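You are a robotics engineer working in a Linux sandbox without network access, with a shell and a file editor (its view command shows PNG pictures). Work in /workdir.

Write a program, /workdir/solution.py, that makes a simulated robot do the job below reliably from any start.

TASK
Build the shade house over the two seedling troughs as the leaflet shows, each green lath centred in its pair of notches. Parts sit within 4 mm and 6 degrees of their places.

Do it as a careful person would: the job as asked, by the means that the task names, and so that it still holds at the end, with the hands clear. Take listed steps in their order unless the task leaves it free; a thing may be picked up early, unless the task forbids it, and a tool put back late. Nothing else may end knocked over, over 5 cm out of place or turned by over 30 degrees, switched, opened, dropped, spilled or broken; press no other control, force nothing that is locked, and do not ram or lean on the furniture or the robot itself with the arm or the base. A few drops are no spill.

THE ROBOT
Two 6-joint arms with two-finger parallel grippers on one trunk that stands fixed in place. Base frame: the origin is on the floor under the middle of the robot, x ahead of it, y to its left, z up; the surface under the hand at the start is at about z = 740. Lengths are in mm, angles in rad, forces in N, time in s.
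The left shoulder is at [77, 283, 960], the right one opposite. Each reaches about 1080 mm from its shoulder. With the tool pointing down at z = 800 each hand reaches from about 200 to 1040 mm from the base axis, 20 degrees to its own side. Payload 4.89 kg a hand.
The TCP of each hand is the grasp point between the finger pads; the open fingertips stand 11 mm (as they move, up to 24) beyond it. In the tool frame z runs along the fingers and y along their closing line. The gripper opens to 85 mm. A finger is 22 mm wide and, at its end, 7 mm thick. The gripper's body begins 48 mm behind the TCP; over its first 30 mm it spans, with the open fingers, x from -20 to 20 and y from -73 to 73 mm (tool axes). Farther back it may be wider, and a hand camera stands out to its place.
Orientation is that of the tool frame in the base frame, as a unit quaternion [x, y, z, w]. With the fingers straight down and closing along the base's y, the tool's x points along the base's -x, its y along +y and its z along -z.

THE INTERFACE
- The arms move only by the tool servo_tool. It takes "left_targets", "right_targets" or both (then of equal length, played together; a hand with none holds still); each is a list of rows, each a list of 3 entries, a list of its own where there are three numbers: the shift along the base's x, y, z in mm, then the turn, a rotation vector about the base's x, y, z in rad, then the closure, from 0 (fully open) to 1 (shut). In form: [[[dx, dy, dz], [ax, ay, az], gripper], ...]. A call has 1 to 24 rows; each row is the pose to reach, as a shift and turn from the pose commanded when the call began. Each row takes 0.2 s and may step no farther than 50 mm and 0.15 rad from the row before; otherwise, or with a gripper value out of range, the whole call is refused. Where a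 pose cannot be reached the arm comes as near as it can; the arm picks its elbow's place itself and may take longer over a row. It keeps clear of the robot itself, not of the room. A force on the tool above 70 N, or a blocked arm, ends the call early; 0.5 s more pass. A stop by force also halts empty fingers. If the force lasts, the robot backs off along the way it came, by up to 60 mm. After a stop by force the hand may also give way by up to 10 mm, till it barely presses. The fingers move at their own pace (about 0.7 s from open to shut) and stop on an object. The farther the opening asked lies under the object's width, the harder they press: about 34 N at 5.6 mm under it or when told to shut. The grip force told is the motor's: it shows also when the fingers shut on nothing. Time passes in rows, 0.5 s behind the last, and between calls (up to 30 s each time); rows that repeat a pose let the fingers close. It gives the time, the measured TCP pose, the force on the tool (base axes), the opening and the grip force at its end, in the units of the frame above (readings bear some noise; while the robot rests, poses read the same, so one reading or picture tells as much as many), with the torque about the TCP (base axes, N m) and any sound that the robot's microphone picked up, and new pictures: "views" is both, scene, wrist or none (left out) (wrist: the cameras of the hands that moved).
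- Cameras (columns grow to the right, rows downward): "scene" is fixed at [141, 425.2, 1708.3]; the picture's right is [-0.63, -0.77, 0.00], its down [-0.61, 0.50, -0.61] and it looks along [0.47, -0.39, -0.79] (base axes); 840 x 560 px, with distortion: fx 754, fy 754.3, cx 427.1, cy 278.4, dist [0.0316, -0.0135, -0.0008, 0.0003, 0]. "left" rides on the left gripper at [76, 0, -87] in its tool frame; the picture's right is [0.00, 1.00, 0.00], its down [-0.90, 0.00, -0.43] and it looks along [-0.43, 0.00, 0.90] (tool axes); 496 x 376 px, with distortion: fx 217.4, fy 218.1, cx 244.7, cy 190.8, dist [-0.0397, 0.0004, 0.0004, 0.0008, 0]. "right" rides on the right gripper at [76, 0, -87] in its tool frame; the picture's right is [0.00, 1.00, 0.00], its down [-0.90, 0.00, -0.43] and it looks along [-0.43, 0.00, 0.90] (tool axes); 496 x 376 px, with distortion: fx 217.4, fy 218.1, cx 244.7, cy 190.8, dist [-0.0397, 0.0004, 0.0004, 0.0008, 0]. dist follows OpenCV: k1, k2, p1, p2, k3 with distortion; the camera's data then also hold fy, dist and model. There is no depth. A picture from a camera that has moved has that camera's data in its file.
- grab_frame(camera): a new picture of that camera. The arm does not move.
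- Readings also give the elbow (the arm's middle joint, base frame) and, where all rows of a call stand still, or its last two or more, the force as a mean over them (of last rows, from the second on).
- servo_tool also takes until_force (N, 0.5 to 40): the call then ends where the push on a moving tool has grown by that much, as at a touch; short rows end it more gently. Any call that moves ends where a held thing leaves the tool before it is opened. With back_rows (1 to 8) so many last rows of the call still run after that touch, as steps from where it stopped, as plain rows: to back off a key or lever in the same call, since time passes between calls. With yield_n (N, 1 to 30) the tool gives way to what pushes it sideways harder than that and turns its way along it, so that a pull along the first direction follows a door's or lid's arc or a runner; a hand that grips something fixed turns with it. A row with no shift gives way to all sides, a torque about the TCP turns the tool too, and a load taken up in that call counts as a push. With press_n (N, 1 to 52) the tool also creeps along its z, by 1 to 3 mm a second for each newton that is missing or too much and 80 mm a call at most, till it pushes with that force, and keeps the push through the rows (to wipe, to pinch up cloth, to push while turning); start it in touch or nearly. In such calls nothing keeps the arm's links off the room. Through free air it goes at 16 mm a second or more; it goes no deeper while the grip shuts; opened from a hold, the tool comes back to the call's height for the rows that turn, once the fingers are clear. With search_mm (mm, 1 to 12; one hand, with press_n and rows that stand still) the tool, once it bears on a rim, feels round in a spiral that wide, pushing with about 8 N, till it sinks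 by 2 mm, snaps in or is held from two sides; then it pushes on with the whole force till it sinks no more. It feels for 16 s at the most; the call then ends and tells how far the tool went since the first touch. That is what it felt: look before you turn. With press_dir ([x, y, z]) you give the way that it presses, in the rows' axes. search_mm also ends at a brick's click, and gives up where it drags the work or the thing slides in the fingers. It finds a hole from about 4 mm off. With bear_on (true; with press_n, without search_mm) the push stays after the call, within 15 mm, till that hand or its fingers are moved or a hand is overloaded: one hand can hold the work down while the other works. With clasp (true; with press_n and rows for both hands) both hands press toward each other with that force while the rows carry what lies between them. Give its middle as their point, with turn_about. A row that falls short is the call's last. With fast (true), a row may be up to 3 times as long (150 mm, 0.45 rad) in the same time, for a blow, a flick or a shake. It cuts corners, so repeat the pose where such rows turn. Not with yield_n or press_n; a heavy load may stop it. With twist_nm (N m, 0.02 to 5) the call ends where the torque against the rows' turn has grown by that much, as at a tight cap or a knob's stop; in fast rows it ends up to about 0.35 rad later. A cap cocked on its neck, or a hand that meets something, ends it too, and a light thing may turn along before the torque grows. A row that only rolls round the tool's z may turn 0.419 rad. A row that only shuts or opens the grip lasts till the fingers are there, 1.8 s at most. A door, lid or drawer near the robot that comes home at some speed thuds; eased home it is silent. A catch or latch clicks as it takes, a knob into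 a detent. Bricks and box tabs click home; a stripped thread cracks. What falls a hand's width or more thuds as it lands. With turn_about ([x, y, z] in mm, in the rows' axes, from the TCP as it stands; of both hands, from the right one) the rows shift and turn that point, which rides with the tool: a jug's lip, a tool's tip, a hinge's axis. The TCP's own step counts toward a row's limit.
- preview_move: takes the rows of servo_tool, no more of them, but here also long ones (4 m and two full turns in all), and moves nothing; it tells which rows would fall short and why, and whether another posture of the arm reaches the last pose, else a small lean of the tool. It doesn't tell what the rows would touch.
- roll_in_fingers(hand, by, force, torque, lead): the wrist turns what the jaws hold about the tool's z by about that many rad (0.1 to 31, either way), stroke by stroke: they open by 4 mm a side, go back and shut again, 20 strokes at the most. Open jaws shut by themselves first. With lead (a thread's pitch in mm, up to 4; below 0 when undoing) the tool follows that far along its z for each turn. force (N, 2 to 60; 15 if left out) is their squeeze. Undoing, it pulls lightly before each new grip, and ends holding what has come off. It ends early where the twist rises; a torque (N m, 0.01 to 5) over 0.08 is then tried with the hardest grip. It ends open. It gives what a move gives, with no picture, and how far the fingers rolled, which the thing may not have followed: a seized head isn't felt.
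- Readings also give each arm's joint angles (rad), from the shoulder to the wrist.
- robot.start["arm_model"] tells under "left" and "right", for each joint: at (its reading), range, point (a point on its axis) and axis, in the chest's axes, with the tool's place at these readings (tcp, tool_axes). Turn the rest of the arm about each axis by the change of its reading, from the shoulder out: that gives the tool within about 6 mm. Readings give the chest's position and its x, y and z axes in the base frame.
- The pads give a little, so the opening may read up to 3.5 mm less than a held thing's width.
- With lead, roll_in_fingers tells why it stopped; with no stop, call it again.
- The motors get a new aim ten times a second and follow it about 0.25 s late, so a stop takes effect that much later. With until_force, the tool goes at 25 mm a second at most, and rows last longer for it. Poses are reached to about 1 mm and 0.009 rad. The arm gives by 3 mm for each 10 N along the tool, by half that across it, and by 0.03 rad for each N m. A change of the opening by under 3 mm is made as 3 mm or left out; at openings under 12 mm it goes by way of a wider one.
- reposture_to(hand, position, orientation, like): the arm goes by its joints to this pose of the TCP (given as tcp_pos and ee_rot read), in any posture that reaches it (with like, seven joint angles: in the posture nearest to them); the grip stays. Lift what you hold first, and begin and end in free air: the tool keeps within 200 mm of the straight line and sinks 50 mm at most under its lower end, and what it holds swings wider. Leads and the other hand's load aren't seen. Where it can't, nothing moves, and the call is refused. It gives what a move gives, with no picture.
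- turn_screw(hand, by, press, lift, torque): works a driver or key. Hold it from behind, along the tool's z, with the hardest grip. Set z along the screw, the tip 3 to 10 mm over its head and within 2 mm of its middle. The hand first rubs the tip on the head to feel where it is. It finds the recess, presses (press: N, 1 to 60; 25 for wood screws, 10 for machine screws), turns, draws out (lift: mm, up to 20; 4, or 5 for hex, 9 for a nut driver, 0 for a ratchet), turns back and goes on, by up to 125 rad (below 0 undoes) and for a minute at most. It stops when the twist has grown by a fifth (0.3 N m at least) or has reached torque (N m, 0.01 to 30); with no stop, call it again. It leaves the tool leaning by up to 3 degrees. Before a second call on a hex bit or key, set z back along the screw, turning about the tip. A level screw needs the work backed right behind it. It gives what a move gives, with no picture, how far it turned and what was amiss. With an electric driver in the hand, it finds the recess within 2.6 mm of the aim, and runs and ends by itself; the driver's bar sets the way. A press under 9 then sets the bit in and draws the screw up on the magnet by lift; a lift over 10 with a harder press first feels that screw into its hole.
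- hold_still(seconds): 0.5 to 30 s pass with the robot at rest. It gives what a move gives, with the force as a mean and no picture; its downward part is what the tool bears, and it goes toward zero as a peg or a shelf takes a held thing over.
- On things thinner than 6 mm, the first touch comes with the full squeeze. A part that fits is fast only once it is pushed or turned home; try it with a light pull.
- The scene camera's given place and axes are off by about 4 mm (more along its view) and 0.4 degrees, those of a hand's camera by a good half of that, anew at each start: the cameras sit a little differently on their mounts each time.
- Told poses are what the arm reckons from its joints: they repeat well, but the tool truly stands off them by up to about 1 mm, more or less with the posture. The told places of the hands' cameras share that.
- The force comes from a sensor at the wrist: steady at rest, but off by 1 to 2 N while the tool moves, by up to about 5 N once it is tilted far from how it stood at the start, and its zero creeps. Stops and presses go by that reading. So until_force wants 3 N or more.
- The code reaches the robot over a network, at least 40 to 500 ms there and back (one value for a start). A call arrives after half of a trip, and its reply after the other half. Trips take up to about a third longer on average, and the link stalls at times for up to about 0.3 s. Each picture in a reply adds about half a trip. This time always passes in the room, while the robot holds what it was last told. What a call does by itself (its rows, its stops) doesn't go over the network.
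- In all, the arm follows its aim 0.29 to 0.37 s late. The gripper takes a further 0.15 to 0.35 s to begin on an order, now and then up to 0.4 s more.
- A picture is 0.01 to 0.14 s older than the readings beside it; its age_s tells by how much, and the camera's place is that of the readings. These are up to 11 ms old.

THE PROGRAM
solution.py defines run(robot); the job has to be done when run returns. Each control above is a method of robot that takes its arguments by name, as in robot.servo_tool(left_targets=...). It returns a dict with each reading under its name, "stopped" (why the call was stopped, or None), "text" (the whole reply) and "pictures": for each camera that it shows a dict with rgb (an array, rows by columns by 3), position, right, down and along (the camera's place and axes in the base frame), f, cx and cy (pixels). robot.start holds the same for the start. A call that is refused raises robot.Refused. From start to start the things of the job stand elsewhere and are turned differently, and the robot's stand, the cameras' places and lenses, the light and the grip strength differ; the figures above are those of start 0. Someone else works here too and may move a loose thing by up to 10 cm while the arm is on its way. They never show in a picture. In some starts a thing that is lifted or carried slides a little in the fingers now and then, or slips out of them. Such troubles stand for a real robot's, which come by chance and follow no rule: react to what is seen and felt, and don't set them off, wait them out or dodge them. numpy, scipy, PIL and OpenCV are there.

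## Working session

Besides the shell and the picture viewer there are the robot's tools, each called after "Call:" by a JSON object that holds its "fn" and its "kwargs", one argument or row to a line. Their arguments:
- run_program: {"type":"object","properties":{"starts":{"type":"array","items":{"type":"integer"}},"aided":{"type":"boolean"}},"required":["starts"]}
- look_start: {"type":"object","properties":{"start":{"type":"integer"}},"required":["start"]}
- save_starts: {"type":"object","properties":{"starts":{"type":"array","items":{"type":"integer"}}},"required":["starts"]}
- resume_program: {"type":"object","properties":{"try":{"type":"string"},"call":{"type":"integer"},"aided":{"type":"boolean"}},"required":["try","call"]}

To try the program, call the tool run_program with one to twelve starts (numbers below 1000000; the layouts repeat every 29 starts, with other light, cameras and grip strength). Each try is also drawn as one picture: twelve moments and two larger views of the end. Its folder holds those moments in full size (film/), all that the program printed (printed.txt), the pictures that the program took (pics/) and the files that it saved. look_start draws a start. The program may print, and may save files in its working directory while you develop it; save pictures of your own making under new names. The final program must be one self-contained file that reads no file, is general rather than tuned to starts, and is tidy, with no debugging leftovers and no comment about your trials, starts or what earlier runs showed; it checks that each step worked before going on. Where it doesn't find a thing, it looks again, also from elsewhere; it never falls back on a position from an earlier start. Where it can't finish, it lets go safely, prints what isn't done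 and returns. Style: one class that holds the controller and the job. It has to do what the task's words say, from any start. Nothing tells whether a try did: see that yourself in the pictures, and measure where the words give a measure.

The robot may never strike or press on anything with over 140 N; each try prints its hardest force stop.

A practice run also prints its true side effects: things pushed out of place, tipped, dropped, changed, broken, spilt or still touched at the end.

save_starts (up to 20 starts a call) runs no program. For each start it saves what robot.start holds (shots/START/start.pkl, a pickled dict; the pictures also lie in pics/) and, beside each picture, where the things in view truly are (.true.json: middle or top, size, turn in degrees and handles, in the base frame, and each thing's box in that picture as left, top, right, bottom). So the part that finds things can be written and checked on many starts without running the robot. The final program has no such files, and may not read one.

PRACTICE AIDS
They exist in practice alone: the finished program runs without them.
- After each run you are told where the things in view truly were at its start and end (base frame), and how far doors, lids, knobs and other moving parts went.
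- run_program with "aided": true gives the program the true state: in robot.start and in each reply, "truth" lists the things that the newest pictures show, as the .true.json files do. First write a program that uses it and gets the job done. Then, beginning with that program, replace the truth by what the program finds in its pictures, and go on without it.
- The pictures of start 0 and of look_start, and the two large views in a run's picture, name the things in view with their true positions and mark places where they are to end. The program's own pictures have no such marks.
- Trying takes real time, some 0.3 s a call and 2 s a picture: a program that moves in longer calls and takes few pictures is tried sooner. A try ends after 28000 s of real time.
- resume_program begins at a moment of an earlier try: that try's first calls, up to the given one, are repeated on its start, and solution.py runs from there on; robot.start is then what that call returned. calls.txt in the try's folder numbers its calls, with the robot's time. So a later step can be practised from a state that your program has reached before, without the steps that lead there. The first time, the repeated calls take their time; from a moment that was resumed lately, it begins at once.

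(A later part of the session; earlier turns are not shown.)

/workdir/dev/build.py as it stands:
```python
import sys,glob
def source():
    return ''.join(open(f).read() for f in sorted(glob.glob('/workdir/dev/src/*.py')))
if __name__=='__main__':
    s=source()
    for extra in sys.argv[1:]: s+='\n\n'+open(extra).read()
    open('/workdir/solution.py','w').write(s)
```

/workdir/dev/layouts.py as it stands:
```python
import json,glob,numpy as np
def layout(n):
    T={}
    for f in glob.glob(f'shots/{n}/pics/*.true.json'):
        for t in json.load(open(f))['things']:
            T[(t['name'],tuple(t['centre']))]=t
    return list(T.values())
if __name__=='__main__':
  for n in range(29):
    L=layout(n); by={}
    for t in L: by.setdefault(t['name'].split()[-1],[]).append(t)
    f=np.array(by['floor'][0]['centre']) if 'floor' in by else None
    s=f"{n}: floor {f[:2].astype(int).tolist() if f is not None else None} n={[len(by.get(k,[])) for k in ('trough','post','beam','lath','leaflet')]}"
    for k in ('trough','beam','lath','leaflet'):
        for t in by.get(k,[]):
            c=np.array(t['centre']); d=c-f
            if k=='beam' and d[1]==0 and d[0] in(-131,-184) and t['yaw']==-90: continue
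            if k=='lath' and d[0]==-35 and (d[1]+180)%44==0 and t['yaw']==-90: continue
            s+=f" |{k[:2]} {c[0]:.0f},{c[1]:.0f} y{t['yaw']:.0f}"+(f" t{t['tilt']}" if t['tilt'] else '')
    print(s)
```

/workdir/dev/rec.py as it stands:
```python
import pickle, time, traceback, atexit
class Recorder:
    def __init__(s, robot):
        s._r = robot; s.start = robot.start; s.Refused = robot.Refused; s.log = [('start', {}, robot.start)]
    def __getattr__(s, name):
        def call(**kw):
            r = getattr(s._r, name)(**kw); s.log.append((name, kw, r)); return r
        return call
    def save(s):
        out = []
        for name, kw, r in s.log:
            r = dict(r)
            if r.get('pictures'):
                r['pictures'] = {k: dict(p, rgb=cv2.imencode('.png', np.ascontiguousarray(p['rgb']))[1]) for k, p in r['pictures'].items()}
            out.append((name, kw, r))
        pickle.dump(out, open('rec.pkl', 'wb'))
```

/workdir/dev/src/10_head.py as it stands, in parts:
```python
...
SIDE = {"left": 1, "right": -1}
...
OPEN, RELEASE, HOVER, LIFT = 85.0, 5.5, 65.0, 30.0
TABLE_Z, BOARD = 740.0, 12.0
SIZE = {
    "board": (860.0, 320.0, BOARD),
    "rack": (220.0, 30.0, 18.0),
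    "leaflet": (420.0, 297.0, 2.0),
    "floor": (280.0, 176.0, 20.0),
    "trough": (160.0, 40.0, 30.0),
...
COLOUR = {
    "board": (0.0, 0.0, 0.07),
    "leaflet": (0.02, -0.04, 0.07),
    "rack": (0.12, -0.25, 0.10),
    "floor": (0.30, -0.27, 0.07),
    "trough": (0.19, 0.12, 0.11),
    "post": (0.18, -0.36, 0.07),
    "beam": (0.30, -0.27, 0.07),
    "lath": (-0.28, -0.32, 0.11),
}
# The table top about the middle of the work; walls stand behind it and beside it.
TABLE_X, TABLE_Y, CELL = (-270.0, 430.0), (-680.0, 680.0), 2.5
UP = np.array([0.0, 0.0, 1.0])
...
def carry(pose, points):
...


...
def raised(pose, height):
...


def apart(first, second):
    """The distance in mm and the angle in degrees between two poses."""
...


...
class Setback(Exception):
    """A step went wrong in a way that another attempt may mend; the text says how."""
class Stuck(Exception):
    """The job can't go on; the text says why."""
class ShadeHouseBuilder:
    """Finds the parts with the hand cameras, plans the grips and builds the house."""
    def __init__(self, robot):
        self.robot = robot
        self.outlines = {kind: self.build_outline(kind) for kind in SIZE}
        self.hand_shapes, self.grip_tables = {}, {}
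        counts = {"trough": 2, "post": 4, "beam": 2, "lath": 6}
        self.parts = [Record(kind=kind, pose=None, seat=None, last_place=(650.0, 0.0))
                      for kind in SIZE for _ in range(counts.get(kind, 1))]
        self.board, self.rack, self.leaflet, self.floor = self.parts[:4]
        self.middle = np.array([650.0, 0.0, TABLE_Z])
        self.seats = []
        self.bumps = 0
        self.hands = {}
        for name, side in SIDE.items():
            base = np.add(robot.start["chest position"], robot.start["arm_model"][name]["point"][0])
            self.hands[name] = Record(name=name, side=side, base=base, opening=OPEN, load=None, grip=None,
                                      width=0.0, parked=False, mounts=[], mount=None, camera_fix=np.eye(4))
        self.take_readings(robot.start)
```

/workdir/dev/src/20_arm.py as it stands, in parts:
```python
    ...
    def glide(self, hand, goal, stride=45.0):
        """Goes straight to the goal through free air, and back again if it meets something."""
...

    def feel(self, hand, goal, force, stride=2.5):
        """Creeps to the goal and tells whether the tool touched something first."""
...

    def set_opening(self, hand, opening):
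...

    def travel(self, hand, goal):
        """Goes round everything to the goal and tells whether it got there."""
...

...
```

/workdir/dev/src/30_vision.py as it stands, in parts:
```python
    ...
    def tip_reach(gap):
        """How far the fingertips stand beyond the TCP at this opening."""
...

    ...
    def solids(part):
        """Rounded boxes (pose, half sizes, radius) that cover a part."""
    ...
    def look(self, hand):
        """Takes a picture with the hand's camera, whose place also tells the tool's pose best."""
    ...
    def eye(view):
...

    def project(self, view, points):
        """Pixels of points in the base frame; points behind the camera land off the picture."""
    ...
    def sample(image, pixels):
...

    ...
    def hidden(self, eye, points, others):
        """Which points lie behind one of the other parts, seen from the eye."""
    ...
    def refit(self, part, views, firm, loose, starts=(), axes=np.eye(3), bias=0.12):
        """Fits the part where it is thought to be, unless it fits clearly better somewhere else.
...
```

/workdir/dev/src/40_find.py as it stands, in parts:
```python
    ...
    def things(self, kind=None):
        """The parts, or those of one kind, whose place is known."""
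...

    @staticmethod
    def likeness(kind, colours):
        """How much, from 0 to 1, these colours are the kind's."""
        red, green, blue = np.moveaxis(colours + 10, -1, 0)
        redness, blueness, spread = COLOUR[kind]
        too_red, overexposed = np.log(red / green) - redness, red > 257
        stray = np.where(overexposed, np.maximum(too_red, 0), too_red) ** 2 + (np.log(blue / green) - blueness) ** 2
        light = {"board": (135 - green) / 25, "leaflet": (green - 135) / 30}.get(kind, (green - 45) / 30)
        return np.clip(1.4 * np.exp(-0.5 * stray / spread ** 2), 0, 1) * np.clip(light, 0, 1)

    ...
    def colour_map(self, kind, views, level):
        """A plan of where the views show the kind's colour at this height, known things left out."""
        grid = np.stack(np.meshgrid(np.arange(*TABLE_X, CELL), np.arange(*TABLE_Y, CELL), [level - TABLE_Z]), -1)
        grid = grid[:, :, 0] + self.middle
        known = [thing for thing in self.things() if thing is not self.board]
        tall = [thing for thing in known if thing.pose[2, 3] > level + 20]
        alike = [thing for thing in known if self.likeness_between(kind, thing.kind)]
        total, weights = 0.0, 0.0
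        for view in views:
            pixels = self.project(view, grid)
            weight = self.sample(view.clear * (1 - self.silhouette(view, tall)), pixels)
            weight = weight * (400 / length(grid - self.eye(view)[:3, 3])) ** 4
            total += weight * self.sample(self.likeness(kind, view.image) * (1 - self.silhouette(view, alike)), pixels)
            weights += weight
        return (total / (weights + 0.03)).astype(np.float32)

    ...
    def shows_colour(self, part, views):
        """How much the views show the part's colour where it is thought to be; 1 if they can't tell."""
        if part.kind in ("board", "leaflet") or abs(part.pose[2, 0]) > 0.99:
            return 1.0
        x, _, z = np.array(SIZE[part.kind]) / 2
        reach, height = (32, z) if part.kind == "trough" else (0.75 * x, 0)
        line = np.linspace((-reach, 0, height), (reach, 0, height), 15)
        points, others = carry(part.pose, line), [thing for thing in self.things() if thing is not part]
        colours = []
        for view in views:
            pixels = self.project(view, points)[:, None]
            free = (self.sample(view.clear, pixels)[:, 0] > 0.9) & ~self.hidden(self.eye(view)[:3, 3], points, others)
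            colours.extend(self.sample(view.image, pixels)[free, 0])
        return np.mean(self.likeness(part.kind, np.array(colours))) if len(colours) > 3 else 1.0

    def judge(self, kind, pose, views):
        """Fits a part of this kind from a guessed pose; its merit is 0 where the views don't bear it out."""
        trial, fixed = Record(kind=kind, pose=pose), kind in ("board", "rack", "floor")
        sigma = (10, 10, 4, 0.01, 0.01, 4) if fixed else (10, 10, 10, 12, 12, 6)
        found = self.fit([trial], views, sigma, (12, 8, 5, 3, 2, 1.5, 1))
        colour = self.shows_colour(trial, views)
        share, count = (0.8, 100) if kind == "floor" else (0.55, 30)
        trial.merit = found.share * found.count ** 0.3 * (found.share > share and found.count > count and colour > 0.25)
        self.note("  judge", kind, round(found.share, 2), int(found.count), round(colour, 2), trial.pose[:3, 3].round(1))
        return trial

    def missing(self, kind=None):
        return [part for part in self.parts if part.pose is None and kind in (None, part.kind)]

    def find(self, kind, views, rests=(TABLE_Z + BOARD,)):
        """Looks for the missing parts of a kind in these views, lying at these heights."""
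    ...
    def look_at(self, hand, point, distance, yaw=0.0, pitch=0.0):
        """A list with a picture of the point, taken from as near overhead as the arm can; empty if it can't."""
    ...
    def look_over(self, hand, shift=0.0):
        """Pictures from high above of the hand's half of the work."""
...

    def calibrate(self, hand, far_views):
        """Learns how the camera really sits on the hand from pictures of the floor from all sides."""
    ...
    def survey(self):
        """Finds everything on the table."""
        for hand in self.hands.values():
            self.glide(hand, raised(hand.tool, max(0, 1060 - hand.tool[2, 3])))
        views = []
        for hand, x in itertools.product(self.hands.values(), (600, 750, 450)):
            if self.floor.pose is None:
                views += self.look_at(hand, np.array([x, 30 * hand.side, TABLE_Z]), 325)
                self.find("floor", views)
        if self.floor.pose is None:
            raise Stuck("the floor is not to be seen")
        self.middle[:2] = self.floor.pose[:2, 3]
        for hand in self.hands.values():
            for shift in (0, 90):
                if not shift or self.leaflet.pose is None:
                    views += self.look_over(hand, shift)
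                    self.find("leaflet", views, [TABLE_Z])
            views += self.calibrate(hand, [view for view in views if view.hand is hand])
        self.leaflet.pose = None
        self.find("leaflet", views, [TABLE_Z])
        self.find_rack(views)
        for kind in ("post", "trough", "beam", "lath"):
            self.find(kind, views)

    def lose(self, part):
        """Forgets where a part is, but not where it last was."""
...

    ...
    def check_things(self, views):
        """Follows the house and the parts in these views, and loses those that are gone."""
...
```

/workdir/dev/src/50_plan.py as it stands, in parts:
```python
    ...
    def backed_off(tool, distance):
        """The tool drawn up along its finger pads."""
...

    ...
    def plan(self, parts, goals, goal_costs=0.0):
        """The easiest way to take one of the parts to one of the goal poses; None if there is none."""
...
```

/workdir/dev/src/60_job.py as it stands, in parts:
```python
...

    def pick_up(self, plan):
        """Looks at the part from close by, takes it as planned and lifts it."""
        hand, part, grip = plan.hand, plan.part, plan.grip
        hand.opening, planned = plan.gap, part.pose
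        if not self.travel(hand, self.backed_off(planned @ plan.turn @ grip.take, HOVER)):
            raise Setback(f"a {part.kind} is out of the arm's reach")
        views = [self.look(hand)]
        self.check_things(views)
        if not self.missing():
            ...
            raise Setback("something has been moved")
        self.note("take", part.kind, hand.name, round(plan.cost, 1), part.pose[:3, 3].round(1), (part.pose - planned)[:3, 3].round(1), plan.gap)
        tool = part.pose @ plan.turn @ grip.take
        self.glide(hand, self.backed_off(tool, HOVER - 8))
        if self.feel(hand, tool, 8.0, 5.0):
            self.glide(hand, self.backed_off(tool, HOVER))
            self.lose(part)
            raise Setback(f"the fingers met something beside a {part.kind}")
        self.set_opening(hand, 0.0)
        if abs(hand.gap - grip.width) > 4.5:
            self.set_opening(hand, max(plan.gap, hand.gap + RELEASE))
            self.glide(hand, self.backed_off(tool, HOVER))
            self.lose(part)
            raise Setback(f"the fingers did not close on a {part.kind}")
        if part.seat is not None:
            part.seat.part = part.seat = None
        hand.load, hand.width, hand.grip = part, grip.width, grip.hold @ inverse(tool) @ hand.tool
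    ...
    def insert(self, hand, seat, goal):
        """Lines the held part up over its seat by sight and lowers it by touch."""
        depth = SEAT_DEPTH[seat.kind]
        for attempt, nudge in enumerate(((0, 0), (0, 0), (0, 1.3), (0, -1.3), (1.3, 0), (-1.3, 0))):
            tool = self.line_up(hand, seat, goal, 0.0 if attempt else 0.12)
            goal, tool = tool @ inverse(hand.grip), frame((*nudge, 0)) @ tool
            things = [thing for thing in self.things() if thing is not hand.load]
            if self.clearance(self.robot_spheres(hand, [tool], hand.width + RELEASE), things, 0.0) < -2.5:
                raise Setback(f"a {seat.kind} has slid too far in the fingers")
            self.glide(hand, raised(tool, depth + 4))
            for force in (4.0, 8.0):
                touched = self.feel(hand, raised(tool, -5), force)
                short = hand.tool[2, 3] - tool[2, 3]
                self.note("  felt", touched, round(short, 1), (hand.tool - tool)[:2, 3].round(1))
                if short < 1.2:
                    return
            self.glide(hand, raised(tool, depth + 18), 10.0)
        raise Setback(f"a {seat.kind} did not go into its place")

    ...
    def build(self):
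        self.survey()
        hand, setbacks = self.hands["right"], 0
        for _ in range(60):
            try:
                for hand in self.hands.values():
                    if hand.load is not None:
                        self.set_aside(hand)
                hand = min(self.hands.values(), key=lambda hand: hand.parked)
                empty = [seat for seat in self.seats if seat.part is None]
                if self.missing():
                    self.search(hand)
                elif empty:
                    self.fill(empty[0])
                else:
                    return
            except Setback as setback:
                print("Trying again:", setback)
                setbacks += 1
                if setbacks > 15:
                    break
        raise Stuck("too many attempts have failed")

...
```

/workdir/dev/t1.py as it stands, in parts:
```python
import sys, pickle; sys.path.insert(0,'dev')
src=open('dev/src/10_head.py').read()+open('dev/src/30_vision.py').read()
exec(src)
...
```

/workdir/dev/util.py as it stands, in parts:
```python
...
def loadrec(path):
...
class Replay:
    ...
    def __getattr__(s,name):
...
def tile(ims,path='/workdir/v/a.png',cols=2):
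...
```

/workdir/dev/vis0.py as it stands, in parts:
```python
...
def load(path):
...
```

```bash
cd /workdir && cat > dev/stats.py <<'E'
import sys,re
for run in sys.argv[1:]:
    L=[l for l in open(run+'/notes.txt') if 'judge' not in l]
    out=[];cur=None
    for l in L:
        w=l.split()
        if len(w)<2: continue
        if w[1]=='take': cur=[f"{w[0]}{w[2][:2]}{w[3][0].upper()}{w[4]}"]; out.append(cur)
        elif cur is None: continue
        elif w[1]=='grip':
            v=[float(x) for x in re.findall(r'-?\d+\.?\d*',l.split('grip')[1])]
            cur.append(f"g{v[0]:.2f}"+(f"({v[2]:.0f},{v[4]:.0f},{v[6]:.0f}d)" if max(abs(v[2]),abs(v[4]),abs(v[6]))>1.5 else ''))
        elif w[1]=='felt': cur.append('f'+w[3])
        elif w[1]=='put': cur.append('p'+w[2])
        elif w[1]=='misfit':
            v=[float(x) for x in re.findall(r'-?\d+\.?\d*',l.split('misfit')[1])]; cur.append(f"m{max(map(abs,v[:6])):.1f}/{v[6]}")
        elif w[1] in('doubt','STOP','PRINT','house','moved'): cur.append('<'+' '.join(w[1:])[:70]+'>')
    print(run,' | '.join(' '.join(c) for c in out))
E
python dev/stats.py runs/009_*
```

```text
runs/009_start102 [76]trL0.8 <STOP stopped in row 5 (left hand): the held thing left the tool; the c> <PRINT Trying again: a trough slipped out of the fingers> | [94]trL0.5 <doubt beam [547. -51. 762.] 0.91 72 0.16> g0.91 f1.7 f0.9 <doubt beam [601. -52. 761.] 0.88 164 0.21> p0.99 m0.3/0.0 | [116]trL0.8 <doubt beam [601. -52. 761.] 0.81 129 0.25> <doubt beam [548. -51. 762.] 0.77 133 0.24> g0.93 <doubt beam [600. -52. 761.] 0.83 126 0.28> <doubt beam [548. -51. 762.] 0.76 117 0.2> g0.93 f1.2 <doubt beam [548. -51. 762.] 0.79 161 0.23> p0.95 m0.2/0.1 | [141]poR3.3 g0.79 g0.86 f-0.1 p0.82 m0.6/0.0 | [166]poL0.3 g0.89 g0.77 f0.4 p0.71 m1.0/0.1 | [189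]poL1.1 g0.87 g0.77 f0.2 p0.7 m0.4/0.3 | [213]poL0.0 g0.83 g0.79 f-0.0 p0.87 m0.8/0.0 | [245]beR2.2 g0.87(-0,2,2d) f-0.1 p0.81 m0.7/0.2 | [263]beR1.9 <PRINT Trying again: the fingers did not close on a beam> | [279]beR1.8 g0.84 f-0.0 p0.81 m0.3/0.1 | [297]laR0.3 g1.00(0,2,0d) f-1.4 p0.97 m0.9/0.3 | [315]laR0.2 g0.97 f-0.7 p1.0 m0.8/0.3 | [333]laR0.2 g0.97 f-0.3 p1.0 m0.6/0.3 | [351]laR0.2 g0.88 f-0.8 p0.98 m0.5/0.2 | [369]laR0.2 g0.97 f-0.5 p1.0 m0.6/0.3 | [387]laR0.3 g0.97 f-0.9 p0.97 m0.9/0.3 <PRINT The shade house is built.>
runs/009_start103 [67]trL0.8 g0.91 f-0.1 p0.93 m0.4/0.1 | [88]trL0.5 g0.98 f3.4 f-0.2 p0.93 m0.3/0.3 | [110]poR3.3 g0.75 g0.72 f0.1 p0.76 m0.3/0.2 | [135]poL0.3 g0.85 g0.73 f-0.2 p0.68 m0.5/0.1 | [158]poL1.1 g0.83 g0.68 f-0.1 p0.68 m0.9/0.2 | [182]poL0.0 g0.89 g0.80 f-0.4 p0.78 m0.7/0.3 | [206]beR2.2 g0.86 f-0.5 p0.8 m1.3/0.2 | [224]beR1.9 g0.86(-0,3,2d) f-0.7 p0.8 m0.7/0.0 | [242]laR0.3 <PRINT Trying again: the fingers met something beside a lath> <doubt trough [767. -53. 781.] 0.48 25 1.0> | [257]laR0.3 g0.97 f1.1 p1.0 m2.1/0.7 | [275]laR0.1 g0.90 f-1.0 p0.98 m1.1/0.5 | [294]laR0.2 g0.95 f-1.0 p0.97 m0.8/0.4 | [312]laR0.2 g1.00 f0.7 p1.0 m0.5/0.1 | [330]laR4.0 g0.95(-0,-2,1d) f1.5 f0.7 p0.98 m0.8/0.4 | [350]laR1.7 g0.95 f-0.6 p0.97 m1.3/0.4 <PRINT The shade house is built.>
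runs/009_start105 [69]trL0.6 g0.98 f-0.3 p0.97 m0.3/0.1 | [89]trL0.4 g1.00 f-0.6 p0.95 m0.4/0.3 | [107]poL1.2 g0.86 g0.84 f0.8 p0.86 m0.4/0.1 | [131]poL0.0 g0.87 g0.76 f0.7 p0.77 m0.3/0.0 | [153]poL0.6 g0.93 g0.88 f12.3 f0.6 p0.78 m0.3/0.1 | [178]poL0.0 g0.88 g0.78 f0.1 p0.87 m0.5/0.2 | [200]beL1.8 <PRINT Trying again: the fingers met something beside a beam> | [214]beL2.0 g0.83 f-0.2 p0.8 m0.6/0.3 | [232]beL2.5 g0.87 f-1.1 p0.79 m0.9/0.2 | [252]laR0.6 g0.97 f-0.8 p0.98 m0.9/0.2 | [270]laR0.2 g1.00 f-0.6 p0.98 m0.6/0.2 | [288]laR0.2 g0.95 f0.0 p0.98 m0.5/0.1 | [306]laR0.2 g1.00 f-0.2 p1.0 m0.4/0.3 | [324]laR0.3 g0.97 f0.0 p1.0 m0.6/0.3 | [342]laR1.7 g0.97 f-0.5 p0.89 m1.1/0.3 <PRINT The shade house is built.>
runs/009_start3 [69]trL0.6 g0.96 f0.3 p0.99 m0.3/0.0 | [90]trL0.4 g1.00 g1.00 f1.0 p0.95 m0.2/0.1 | [113]poL0.4 g0.93 g0.86 f0.3 p0.81 m0.6/0.1 | [137]poL0.0 g0.98 g0.81 f1.3 f1.3 g0.96 g0.76 f1.4 f1.4 g0.97 g0.85 f1.1 p0.73 m0.8/0.2 | [183]poL0.4 g0.89 g0.85 f0.6 p0.83 m0.2/0.1 | [205]poL0.0 g0.95 g0.89 f0.1 p0.9 m0.9/0.0 | [235]beL1.8 g0.85 f0.6 p0.81 m0.7/0.3 | [253]beL1.8 g0.88 f0.0 p0.77 m0.5/0.3 | [273]laR0.8 g0.97 f0.1 p0.98 m0.7/0.3 | [291]laR0.3 g0.95 f0.3 p1.0 m0.9/0.4 | [309]laR0.2 g0.95 f-0.2 p1.0 m0.5/0.2 | [327]laR0.2 g0.97 f-0.1 p1.0 m0.5/0.1 | [345]laR0.3 g1.00 f-0.8 p1.0 m0.7/0.2 | [363]laR1.3 g1.00 f-0.8 p0.91 m1.1/0.3 <PRINT The shade house is built.>
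```

```bash
cd /workdir && cat > dev/t14.py <<'E'
from util import *
from events import things
for run in sorted(glob.glob('runs/00[6-9]_*')):
    log=loadrec(run)[:66]; n=int(run.split('start')[1]); L=layout(n%29)
    rp=Replay(log); b=ShadeHouseBuilder(rp); C={}
    f=np.array([t for t in L if 'floor' in t['name']][0]['centre'],float)
    for i,(nm,k,r) in enumerate(log):
        if nm!='grab_frame': continue
        rp.i=i-1; v=b.look(b.hands[k['camera']])
        pts={'floor':[f+(x,y,10) for x in (-75,0,75) for y in np.linspace(-100,100,9)],'board':[f+(x,y,-10) for x in (-100,97) for y in np.linspace(-130,130,9)]}
        for t in L:
            kd=t['name'].split()[-1]; c=np.array(t['centre'],float); a=np.radians(t['yaw']+90*(kd=='lath')); d=np.array([np.cos(a),np.sin(a),0])
            if kd in('beam','lath'): pts.setdefault(kd,[]).extend(c+d*s+(0,0,5) for s in np.linspace(-73,73,5))
            if kd=='post': pts.setdefault(kd,[]).extend(c+(0,0,s) for s in np.linspace(-40,40,5))
        for kd,P in pts.items():
            px=b.project(v,np.array(P))[:,None]; ok=b.sample(v.clear,px)[:,0]>0.9
            C.setdefault((k['camera'],kd),[]).extend(b.sample(v.image,px)[ok,0])
    for cam in SIDE:
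        s=f"{n:4d} {cam[0]}"
        for kd in ('board','floor','beam','post','lath'):
            c=np.array(C.get((cam,kd),[[np.nan]*3]) or [[np.nan]*3])+10
            s+=f" | {kd[:2]} {np.median(np.log(c[:,0]/c[:,1])):5.2f} {np.median(np.log(c[:,2]/c[:,1])):5.2f} {np.median(c[:,1])-10:3.0f}"
        print(s)
E
python dev/t14.py 2>&1 | grep -v Warn
```

```text
  11 l | bo  0.14 -0.09  78 | fl  0.30 -0.28 170 | be  0.28 -0.26 175 | po  0.21 -0.35 124 | la -0.24 -0.29 177
  11 r | bo  0.08 -0.04  84 | fl  0.27 -0.22 164 | be  0.26 -0.21 155 | po  0.22 -0.38 126 | la -0.29 -0.31 190
  13 l | bo  0.08 -0.04  68 | fl  0.29 -0.29 174 | be  0.30 -0.30 169 | po  0.21 -0.36 146 | la -0.25 -0.33 188
  13 r | bo  0.02 -0.01  76 | fl  0.25 -0.23 187 | be  0.28 -0.26 166 | po  0.21 -0.39 139 | la -0.29 -0.31 201
  17 l | bo  0.06 -0.01  81 | fl  0.27 -0.26 173 | be  0.30 -0.27 160 | po  0.21 -0.34 116 | la -0.28 -0.31 194
  17 r | bo  0.06 -0.01  72 | fl  0.28 -0.24 175 | be  0.31 -0.26 160 | po  0.23 -0.38 124 | la -0.26 -0.31 190
   2 l | bo  0.03 -0.02  70 | fl  0.28 -0.27 179 | be  0.31 -0.29 156 | po  0.19 -0.35 129 | la -0.29 -0.33 211
   2 r | bo  0.08 -0.05  63 | fl  0.28 -0.25 158 | be  0.31 -0.28 140 | po  0.23 -0.39 110 | la -0.27 -0.33 172
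  20 l | bo  0.08 -0.01  86 | fl  0.17 -0.27 213 | be  0.20 -0.27 206 | po  0.20 -0.32 165 | la -0.18 -0.26 214
  20 r | bo  0.05 -0.01  78 | fl  0.25 -0.23 191 | be  0.26 -0.24 184 | po  0.23 -0.38 137 | la -0.26 -0.33 205
  21 l | bo  0.06 -0.01  66 | fl  0.31 -0.28 160 | be  0.30 -0.26 155 | po  0.24 -0.38 119 | la -0.26 -0.33 179
  21 r | bo  0.11 -0.08  75 | fl  0.33 -0.26 158 | be  0.32 -0.27 153 | po  0.25 -0.41 138 | la -0.24 -0.35 180
   4 l | bo  0.04 -0.05  72 | fl  0.30 -0.31 147 | be  0.31 -0.32 136 | po  0.23 -0.39  91 | la -0.29 -0.36 144
   4 r | bo  0.20 -0.21  98 | fl  0.29 -0.27 162 | be  0.30 -0.31 138 | po  0.25 -0.42 103 | la -0.27 -0.34 179
   8 l | bo -0.13  0.08  73 | fl  0.12 -0.17 181 | be  0.13 -0.19 168 | po  0.05 -0.29 127 | la -0.45 -0.23 202
   8 r | bo  0.03  0.00  81 | fl  0.26 -0.21 191 | be  0.29 -0.25 170 | po  0.22 -0.40 156 | la -0.28 -0.30 215
  31 l | bo  0.03 -0.02  76 | fl  0.27 -0.25 177 | be  0.30 -0.30 153 | po  0.19 -0.36 144 | la -0.30 -0.30 207
  31 r | bo  0.17 -0.14  68 | fl  0.30 -0.29 162 | be  0.34 -0.35 134 | po  0.22 -0.42 137 | la -0.27 -0.34 179
  37 l | bo  0.06 -0.02  92 | fl  0.20 -0.25 207 | be  0.31 -0.28 176 | po  0.23 -0.36 154 | la -0.26 -0.34 230
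  37 r | bo  0.08 -0.05  81 | fl  0.31 -0.27 168 | be   nan   nan nan | po  0.22 -0.38 154 | la -0.28 -0.34 186
  40 l | bo  0.07 -0.06  81 | fl  0.29 -0.27 167 | be  0.31 -0.29 156 | po  0.21 -0.36 132 | la -0.27 -0.32 195
  40 r | bo  0.06 -0.02  74 | fl  0.29 -0.26 171 | be  0.31 -0.30 157 | po  0.23 -0.39 135 | la -0.28 -0.32 191
  46 l | bo  0.12 -0.08  76 | fl  0.24 -0.25 166 | be  0.26 -0.28 143 | po  0.16 -0.34 135 | la -0.34 -0.29 183
  46 r | bo  0.01  0.00  79 | fl  0.26 -0.24 179 | be  0.28 -0.29 158 | po  0.18 -0.37 156 | la -0.32 -0.30 207
   0 l | bo  0.01  0.00  69 | fl  0.25 -0.25 164 | be  0.28 -0.28 146 | po  0.18 -0.36 131 | la -0.30 -0.28 179
   0 r | bo  0.10 -0.08  64 | fl  0.30 -0.28 142 | be  0.32 -0.32 128 | po  0.22 -0.40 117 | la -0.28 -0.34 156
   3 l | bo  0.05 -0.01  73 | fl  0.29 -0.26 174 | be  0.31 -0.30 159 | po  0.21 -0.38 138 | la -0.26 -0.29 187
   3 r | bo  0.05 -0.02  73 | fl  0.27 -0.24 170 | be  0.29 -0.29 155 | po  0.21 -0.39 139 | la -0.30 -0.31 185
 102 l | bo  0.08 -0.06  77 | fl  0.33 -0.32 168 | be  0.34 -0.34 154 | po  0.24 -0.39 128 | la -0.24 -0.34 193
 102 r | bo  0.02 -0.03  70 | fl  0.28 -0.29 168 | be  0.29 -0.33 151 | po  0.19 -0.39 139 | la -0.29 -0.32 167
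 103 l | bo  0.07 -0.04  75 | fl  0.29 -0.28 172 | be  0.31 -0.31 153 | po  0.20 -0.37 136 | la -0.28 -0.32 200
 103 r | bo  0.05 -0.04  64 | fl  0.29 -0.27 157 | be  0.30 -0.31 142 | po  0.20 -0.38 132 | la -0.29 -0.31 175
 105 l | bo  0.06 -0.00  87 | fl  0.23 -0.22 191 | be  0.27 -0.27 163 | po  0.17 -0.32 143 | la -0.32 -0.28 213
 105 r | bo  0.08 -0.08  84 | fl  0.24 -0.24 184 | be  0.28 -0.29 164 | po  0.17 -0.35 162 | la -0.31 -0.30 201
   3 l | bo  0.05 -0.01  72 | fl  0.29 -0.27 172 | be  0.31 -0.30 156 | po  0.21 -0.38 137 | la -0.25 -0.29 187
   3 r | bo  0.05 -0.02  71 | fl  0.27 -0.25 171 | be  0.29 -0.29 150 | po  0.21 -0.39 137 | la -0.31 -0.31 186
```

```bash
cd /workdir && cat > dev/t15.py <<'E'
from util import *
ims=[]
for run,ii in (('runs/009_start102',(75,102,124,165)),('runs/006_start8',None)):
    log=loadrec(run)
    if ii is None: ii=[i for i,(n,k,r) in enumerate(log) if n=='grab_frame' and k['camera']=='left'][:8:2]
    for i in ii:
        while log[i][0]!='grab_frame': i+=1
        n,k,r=log[i]; ims.append(cv2.resize(r['pictures'][k['camera']]['rgb'],None,fx=0.75,fy=0.75,interpolation=cv2.INTER_AREA))
tile(ims,cols=4)
E
python dev/t15.py
```

```text
(no output)
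```

View /workdir/v/a.png

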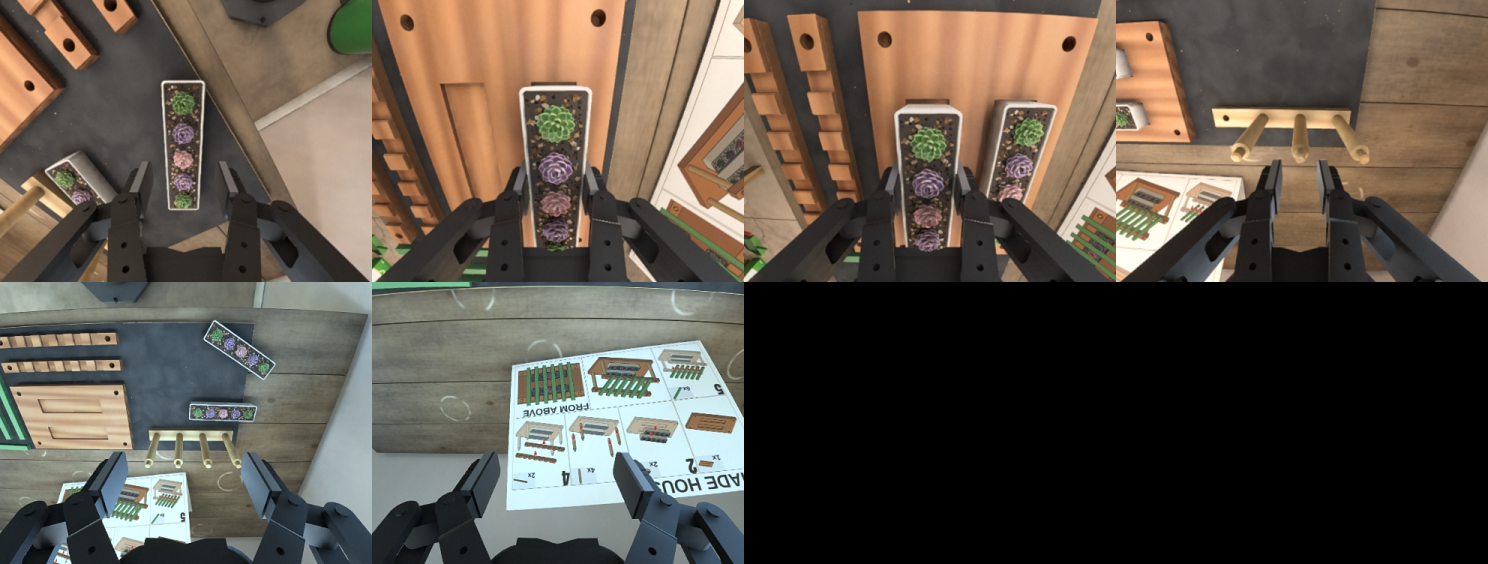

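```bash
cd /workdir && python - <<'E'
p='dev/src/10_head.py'; s=open(p).read()
s=s.replace("camera_fix=np.eye(4))","camera_fix=np.eye(4),\n                                      cast=(0.0, 0.0))")
s=s.replace('''# The table top about''','''# Colour casts of a camera to try, in the same terms, until it has seen the floor.
CASTS = ((0.0, 0.0), (-0.15, 0.1), (0.15, -0.1), (-0.1, -0.1), (0.1, 0.1))
# The table top about''')
s=s.replace('"floor": (0.30, -0.27, 0.07)','"floor": (0.29, -0.27, 0.07)').replace('"beam": (0.30, -0.27, 0.07)','"beam": (0.30, -0.29, 0.07)').replace('"post": (0.18, -0.36, 0.07)','"post": (0.20, -0.37, 0.07)')
s=s.replace('"board": (0.0, 0.0, 0.07)','"board": (0.02, 0.0, 0.07)')
open(p,'w').write(s)
p='dev/src/40_find.py'; s=open(p).read()
s=s.replace('''    def likeness(kind, colours):
        """How much, from 0 to 1, these colours are the kind's."""
        red, green, blue = np.moveaxis(colours + 10, -1, 0)
        redness, blueness, spread = COLOUR[kind]
''','''    def likeness(kind, view):
        """How much, from 0 to 1, each pixel has the kind's colour."""
        red, green, blue = np.moveaxis(view.image + 10, -1, 0)
        redness, blueness, spread = np.add(COLOUR[kind], (*view.hand.cast, 0)).tolist()
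''')
s=s.replace("self.likeness(kind, view.image)","self.likeness(kind, view)")
old=s[s.index("        x, _, z = np.array(SIZE[part.kind]) / 2\n        reach, height"):s.index("    def judge(")]
new='''        x, _, z = np.array(SIZE[part.kind]) / 2
        reach = 32 if part.kind == "trough" else 0.75 * x
        points = carry(raised(part.pose, z), np.linspace((-reach, 0, 0), (reach, 0, 0), 15))
        others, shown = [thing for thing in self.things() if thing is not part], []
        for view in views:
            pixels = self.project(view, points)[:, None]
            free = (self.sample(view.clear, pixels)[:, 0] > 0.9) & ~self.hidden(self.eye(view)[:3, 3], points, others)
            shown.extend(self.sample(self.likeness(part.kind, view), pixels)[free, 0])
        return np.mean(shown) if len(shown) > 3 else 1.0

    def balance(self, hand, views):
        """Learns the colour cast of the hand's camera from how the bare floor shows."""
        points = carry(self.floor.pose, np.array(list(itertools.product(range(-100, 101, 10), range(-80, 81, 10), [10]))))
        colours = []
        for view in views:
            pixels = self.project(view, points)[:, None]
            colours.extend(self.sample(view.image, pixels)[self.sample(view.clear, pixels) > 0.9])
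        colours = np.array([colour + 10 for colour in colours if 60 < colour.max() < 245])
        if len(colours) > 20:
            hand.cast = np.median(np.log(colours[:, ::2] / colours[:, 1:2]), 0) - COLOUR["floor"][:2]
        self.note("cast", hand.name, len(colours), np.round(hand.cast, 2))

'''
s=s.replace(old,new)
old=s[s.index("        for hand, x in itertools.product(self.hands.values(), (600, 750, 450)):"):s.index("        self.leaflet.pose = None\n")]
new='''        for hand, x in itertools.product(self.hands.values(), (600, 750, 450)):
            if self.floor.pose is None:
                views += self.look_at(hand, np.array([x, 30 * hand.side, TABLE_Z]), 325)
                for hand.cast in CASTS:
                    if self.find("floor", views):
                        break
        if self.floor.pose is None:
            raise Stuck("the floor is not to be seen")
        self.middle[:2] = self.floor.pose[:2, 3]
        for hand in self.hands.values():
            for shift in (0, 90):
                if not shift or self.leaflet.pose is None:
                    views += self.look_over(hand, shift)
                    self.balance(hand, [view for view in views if view.hand is hand])
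                    self.find("leaflet", views, [TABLE_Z])
            views += self.calibrate(hand, [view for view in views if view.hand is hand])
'''
s=s.replace(old,new)
open(p,'w').write(s)

p='dev/src/60_job.py'; s=open(p).read()
old=s[s.index('    def pick_up('):s.index('        self.set_opening(hand, 0.0)')]
new='''    def reach_down(self, hand, part, tool, height):
        """Lowers the open fingers to this height above the grip, and gives up if they meet anything."""
        if self.feel(hand, self.backed_off(tool, height), 6.0, 5.0):
            self.glide(hand, self.backed_off(tool, HOVER))
            self.lose(part)
            raise Setback(f"the fingers met something beside a {part.kind}")

    def pick_up(self, plan):
        """Looks at the part from just above it, takes it as planned and lifts it."""
        hand, part, grip = plan.hand, plan.part, plan.grip
        hand.opening, planned, tool = plan.gap, part.pose, part.pose @ plan.turn @ grip.take
        if not self.travel(hand, self.backed_off(tool, HOVER)):
            raise Setback(f"a {part.kind} is out of the arm's reach")
        top = max(pose[2, 3] + np.abs(pose[2, :3]) @ half + radius for pose, half, radius in self.solids(part))
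        self.reach_down(hand, part, tool, min(top + 8 - carry(tool, self.tip_reach(plan.gap) * UP)[2], HOVER - 5))
        views = [self.look(hand)]
        self.check_things(views)
        if not self.missing():
            self.refit(part, views, (0.7, 0.7, 0.3, 0.2, 0.2, 0.5), (4, 4, 1, 1, 1, 2))
        if self.missing() or max(apart(part.pose, planned)) > 5:
            self.note("  moved", part.kind, planned[:3, 3].round(1), None if part.pose is None else part.pose[:3, 3].round(1))
            self.glide(hand, self.backed_off(tool, HOVER))
            raise Setback("something has been moved")
        self.note("take", part.kind, hand.name, round(plan.cost, 1), part.pose[:3, 3].round(1), (part.pose - planned)[:3, 3].round(1), plan.gap)
        tool = part.pose @ plan.turn @ grip.take
        self.reach_down(hand, part, tool, 0.0)
'''
s=s.replace(old,new)
s=s.replace("                if short < 1.2:\n","                if short < 0.2 * depth + 0.3 * attempt:\n")
open(p,'w').write(s)
E
cat > dev/drop_run.py <<'E'
import random
def run(robot):
    rec = Recorder(robot)
    b = ShadeHouseBuilder(rec)
    lines = []
    def note(*w):
        lines.append(f"[{len(rec.log)}] " + " ".join(str(x) for x in w))
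    b.note = note
    import builtins
    real = builtins.print
    globals()['print'] = lambda *w: note('PRINT', *w)
    rng = random.Random(float(robot.start['pictures']['left']['rgb'].sum()))
    plain = rec.__getattr__('servo_tool')
    st = dict(left=None, load=None, n=0)
    def servo_tool(**kw):
        h = 'left' if 'left_targets' in kw else 'right'; hand = b.hands[h]; key = h + '_targets'; rows = kw[key]
        if hand.load is None: st['load'] = None; return plain(**kw)
        if st['load'] is None:
            st['load'] = hand.load; kind = hand.load.kind
            st['left'] = rng.randint(3, 15) if rng.random() < CHANCE[kind] and st['n'] < 5 and not hasattr(hand.load, 'fell') else None
        if st['left'] is None or 'until_force' in kw or len(rows) < 2: return plain(**kw)
        if st['left'] >= len(rows): st['left'] -= len(rows); return plain(**kw)
        k = st['left']; st['left'] = None; st['n'] += 1; hand.load.fell = True
        opened = 1 - (hand.width + 5) / 85
        rows = [[r[0], r[1], r[2] if i < k - 1 else opened] for i, r in enumerate(rows[:k + 2])]
        plain(**{key: (rows + [rows[-1]] * 3)[:24]})
        r = dict(plain(**{key: [[[0, 0, 0], [0, 0, 0], 1.0]] * 3}))
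        r['stopped'] = 'the held thing left the tool'
        note('DROP', hand.load.kind); return r
    rec.servo_tool = servo_tool
    try:
        b.run()
    except Exception:
        note(traceback.format_exc()); real(traceback.format_exc()[-600:])
    finally:
        rec.save(); open('notes.txt', 'w').write("\n".join(lines) + "\n"); real([l for l in lines if 'PRINT' in l][-2:])
CHANCE = dict(trough=0.4, post=0.3, beam=0.5, lath=0.3)
E
sed -i 's/if setbacks > 15/if setbacks > 20/' dev/src/60_job.py
cat > dev/t16.py <<'E'
from util import *
for run in sys.argv[1:]:
    log=loadrec(run); rp=Replay(log); b=ShadeHouseBuilder(rp); b.note=lambda *a: print(*a) if a[0] in('cast','calibrated') else None
    t=time.time(); b.survey(); print(run,[p.kind for p in b.missing()],round(time.time()-t))
E
python dev/t16.py runs/009_start102 runs/009_start105; python dev/build.py dev/rec.py dev/drop_run.py
```

```text
cast left 877 [ 0.05 -0.05]
calibrated left 4 1.0 [731.08 -51.66 762.19]
cast right 893 [-0.02 -0.  ]
calibrated right 4 1.0 [729.83 -51.65 762.15]
runs/009_start102 [] 64
cast left 902 [-0.04  0.04]
calibrated left 4 1.0 [630.29 -52.08 761.6 ]
cast right 994 [-0.07  0.06]
calibrated right 4 1.0 [629.38 -52.19 761.38]
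runs/009_start105 [] 62
```

```bash
cd /workdir && python dev/build.py dev/rec.py dev/drop_run.py && tail -5 solution.py && python -c "import ast;ast.parse(open('solution.py').read())" && ls runs | tail -5
```

```text
    except Exception:
        note(traceback.format_exc()); real(traceback.format_exc()[-600:])
    finally:
        rec.save(); open('notes.txt', 'w').write("\n".join(lines) + "\n"); real([l for l in lines if 'PRINT' in l][-2:])
CHANCE = dict(trough=0.4, post=0.3, beam=0.5, lath=0.3)
008_start3
009_start102
009_start103
009_start105
009_start3
```

Call:
{"fn": "run_program", "kwargs": {
  "starts": [106,107,109,110],
  "aided": true
}}

```text
start 106: the program ran to its end; ended at 404 s after 241 calls; force stops 0; side effects: none; picture: runs/010_start106/film.png
truly, at the start (base frame, mm): seedling trough middle [570.0, 465.0, 772.0], turned 75.0 degrees; seedling trough middle [685.0, 398.0, 772.0], turned -90.0 degrees; round post middle [775.0, 488.0, 825.0], turned -90.0 degrees; round post middle [775.0, 428.0, 825.0], turned -90.0 degrees; round post middle [775.0, 368.0, 825.0], turned -90.0 degrees; round post middle [775.0, 308.0, 825.0], turned -90.0 degrees; notched beam middle [599.0, 98.0, 761.0], turned -90.0 degrees; notched beam middle [517.0, -66.0, 761.0], turned -95.0 degrees; green lath middle [663.0, -89.0, 757.0], turned 95.0 degrees; green lath middle [695.0, -126.0, 757.0], turned -90.0 degrees; green lath middle [695.0, -170.0, 757.0], turned -90.0 degrees; green lath middle [695.0, -214.0, 757.0], turned -90.0 degrees; green lath middle [720.0, -259.0, 757.0], turned 94.0 degrees; green lath middle [695.0, -302.0, 757.0], turned -90.0 degrees; black potting board middle [675.0, 98.0, 755.0], turned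 -90.0 degrees; shade house floor middle [730.0, 98.0, 762.0], turned -90.0 degrees
truly, at the end (base frame, mm): seedling trough middle [768.0, 97.0, 786.0], turned -90.0 degrees; seedling trough middle [692.0, 98.0, 786.0], turned 90.0 degrees; round post middle [799.0, -24.0, 827.0], turned -135.0 degrees; round post middle [520.0, 257.0, 761.0], turned -35.0 degrees; round post middle [775.0, 368.0, 825.0], turned -90.0 degrees; round post middle [800.0, 219.0, 827.0], turned -89.0 degrees; notched beam middle [599.0, 98.0, 761.0], turned -90.0 degrees; notched beam middle [517.0, -66.0, 761.0], turned -95.0 degrees; green lath middle [663.0, -89.0, 757.0], turned 95.0 degrees; green lath middle [695.0, -126.0, 757.0], turned -90.0 degrees; green lath middle [695.0, -170.0, 757.0], turned -90.0 degrees; green lath middle [695.0, -214.0, 757.0], turned -90.0 degrees; green lath middle [720.0, -259.0, 757.0], turned 94.0 degrees; green lath middle [695.0, -302.0, 757.0], turned -90.0 degrees
['[240] PRINT Stopping: a post is not to be found', '[242] PRINT Not done: 2 x post, 2 x beam, 6 x lath']

start 107: the program ran to its end; ended at 251 s after 135 calls; force stops 0; side effects: none; picture: runs/010_start107/film.png
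truly, at the start (base frame, mm): seedling trough middle [569.0, 306.0, 772.0], turned 165.0 degrees; seedling trough middle [799.0, 216.0, 769.0], turned 75.0 degrees; round post middle [725.0, 338.0, 825.0], turned -90.0 degrees; round post middle [725.0, 278.0, 825.0], turned -90.0 degrees; round post middle [725.0, 218.0, 825.0], turned -90.0 degrees; round post middle [725.0, 158.0, 825.0], turned -90.0 degrees; notched beam middle [549.0, -52.0, 761.0], turned -90.0 degrees; notched beam middle [496.0, -52.0, 761.0], turned -90.0 degrees; green lath middle [645.0, -232.0, 757.0], turned -90.0 degrees; green lath middle [645.0, -276.0, 757.0], turned -90.0 degrees; green lath middle [645.0, -320.0, 757.0], turned -90.0 degrees; green lath middle [645.0, -364.0, 757.0], turned -90.0 degrees; green lath middle [645.0, -408.0, 757.0], turned -90.0 degrees; green lath middle [614.0, -443.0, 757.0], turned -88.0 degrees; shade house floor middle [680.0, -52.0, 762.0], turned -90.0 degrees; black potting board middle [625.0, -52.0, 755.0], turned -90.0 degrees
truly, at the end (base frame, mm): seedling trough middle [718.0, -52.0, 786.0], turned 90.0 degrees; seedling trough middle [855.0, 48.0, 759.0], turned 66.0 degrees; round post middle [725.0, 338.0, 825.0], turned -90.0 degrees; round post middle [725.0, 278.0, 825.0], turned -90.0 degrees; round post middle [725.0, 218.0, 825.0], turned -90.0 degrees; round post middle [720.0, 163.0, 826.0], turned -91.0 degrees; notched beam middle [549.0, -52.0, 761.0], turned -90.0 degrees; notched beam middle [496.0, -52.0, 761.0], turned -90.0 degrees; green lath middle [645.0, -232.0, 757.0], turned -90.0 degrees; green lath middle [645.0, -276.0, 757.0], turned -90.0 degrees; green lath middle [645.0, -320.0, 757.0],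 turned -90.0 degrees; green lath middle [645.0, -364.0, 757.0], turned -90.0 degrees; green lath middle [645.0, -408.0, 757.0], turned -90.0 degrees; green lath middle [614.0, -443.0, 757.0], turned -88.0 degrees
['[134] PRINT Stopping: a trough is not to be found', '[136] PRINT Not done: 1 x trough, 4 x post, 2 x beam, 6 x lath']

start 109: the program ran to its end; ended at 424 s after 198 calls; force stops 0; side effects: none; picture: runs/010_start109/film.png
truly, at the start (base frame, mm): seedling trough middle [498.0, 271.0, 772.0], turned 95.0 degrees; seedling trough middle [593.0, 231.0, 772.0], turned 66.0 degrees; round post middle [675.0, 338.0, 825.0], turned -90.0 degrees; round post middle [675.0, 278.0, 825.0], turned -90.0 degrees; round post middle [675.0, 218.0, 825.0], turned -90.0 degrees; round post middle [675.0, 158.0, 825.0], turned -90.0 degrees; notched beam middle [499.0, -52.0, 761.0], turned -90.0 degrees; notched beam middle [446.0, -52.0, 761.0], turned -90.0 degrees; green lath middle [536.0, -229.0, 757.0], turned -83.0 degrees; green lath middle [595.0, -276.0, 757.0], turned -90.0 degrees; green lath middle [595.0, -320.0, 757.0], turned -90.0 degrees; green lath middle [595.0, -364.0, 757.0], turned -90.0 degrees; green lath middle [595.0, -408.0, 757.0], turned -90.0 degrees; green lath middle [604.0, -481.0, 757.0], turned 108.0 degrees; black potting board middle [575.0, -52.0, 755.0], turned -90.0 degrees; shade house floor middle [630.0, -52.0, 762.0], turned -90.0 degrees
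truly, at the end (base frame, mm): seedling trough middle [592.0, -52.0, 786.0], turned 90.0 degrees; seedling trough middle [668.0, -52.0, 786.0], turned -90.0 degrees; round post middle [675.0, 338.0, 825.0], turned -90.0 degrees; round post middle [700.0, -174.0, 827.0], turned -136.0 degrees; round post middle [639.0, 9.0, 781.0], turned 179.0 degrees; round post middle [700.0, 70.0, 827.0], turned -90.0 degrees; notched beam middle [499.0, -52.0, 761.0], turned -90.0 degrees; notched beam middle [446.0, -52.0, 761.0], turned -90.0 degrees; green lath middle [536.0, -229.0, 757.0], turned -83.0 degrees; green lath middle [595.0, -276.0, 757.0], turned -90.0 degrees; green lath middle [595.0, -320.0, 757.0], turned -90.0 degrees; green lath middle [595.0, -364.0, 757.0], turned -90.0 degrees; green lath middle [595.0, -408.0, 757.0], turned -90.0 degrees; green lath middle [604.0, -481.0, 757.0], turned 108.0 degrees
['[197] PRINT Stopping: a post is not to be found', '[199] PRINT Not done: 2 x post, 2 x beam, 6 x lath']

start 110: the program ran to its end; ended at 241 s after 134 calls; force stops 0; side effects: none; picture: runs/010_start110/film.png
truly, at the start (base frame, mm): seedling trough middle [607.0, 332.0, 772.0], turned -115.0 degrees; seedling trough middle [735.0, 248.0, 772.0], turned -90.0 degrees; round post middle [825.0, 338.0, 825.0], turned -90.0 degrees; round post middle [825.0, 278.0, 825.0], turned -90.0 degrees; round post middle [825.0, 218.0, 825.0], turned -90.0 degrees; round post middle [825.0, 158.0, 825.0], turned -90.0 degrees; notched beam middle [649.0, -52.0, 761.0], turned -90.0 degrees; notched beam middle [596.0, -52.0, 761.0], turned -90.0 degrees; green lath middle [745.0, -232.0, 757.0], turned -90.0 degrees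; green lath middle [745.0, -276.0, 757.0], turned -90.0 degrees; green lath middle [745.0, -320.0, 757.0], turned -90.0 degrees; green lath middle [745.0, -364.0, 757.0], turned -90.0 degrees; green lath middle [745.0, -408.0, 757.0], turned -90.0 degrees; green lath middle [695.0, -479.0, 757.0], turned 111.0 degrees; black potting board middle [725.0, -52.0, 755.0], turned -90.0 degrees; shade house floor middle [780.0, -52.0, 762.0], turned -90.0 degrees
truly, at the end (base frame, mm): seedling trough middle [698.0, 138.0, 772.0], turned 180.0 degrees; seedling trough middle [735.0, 248.0, 772.0], turned -90.0 degrees; round post middle [825.0, 338.0, 825.0], turned -90.0 degrees; round post middle [825.0, 278.0, 825.0], turned -90.0 degrees; round post middle [825.0, 218.0, 825.0], turned -90.0 degrees; round post middle [825.0, 158.0, 825.0], turned -90.0 degrees; notched beam middle [649.0, -52.0, 761.0], turned -90.0 degrees; notched beam middle [596.0, -52.0, 761.0], turned -90.0 degrees; green lath middle [745.0, -232.0, 757.0], turned -90.0 degrees; green lath middle [745.0, -276.0, 757.0], turned -90.0 degrees; green lath middle [745.0, -320.0, 757.0], turned -90.0 degrees; green lath middle [745.0, -364.0, 757.0], turned -90.0 degrees; green lath middle [745.0, -408.0, 757.0], turned -90.0 degrees; green lath middle [695.0, -479.0, 757.0], turned 111.0 degrees
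['[135] PRINT Stopping: too many attempts have failed', '[135] PRINT Not done: 2 x trough, 4 x post, 2 x beam, 6 x lath']
```

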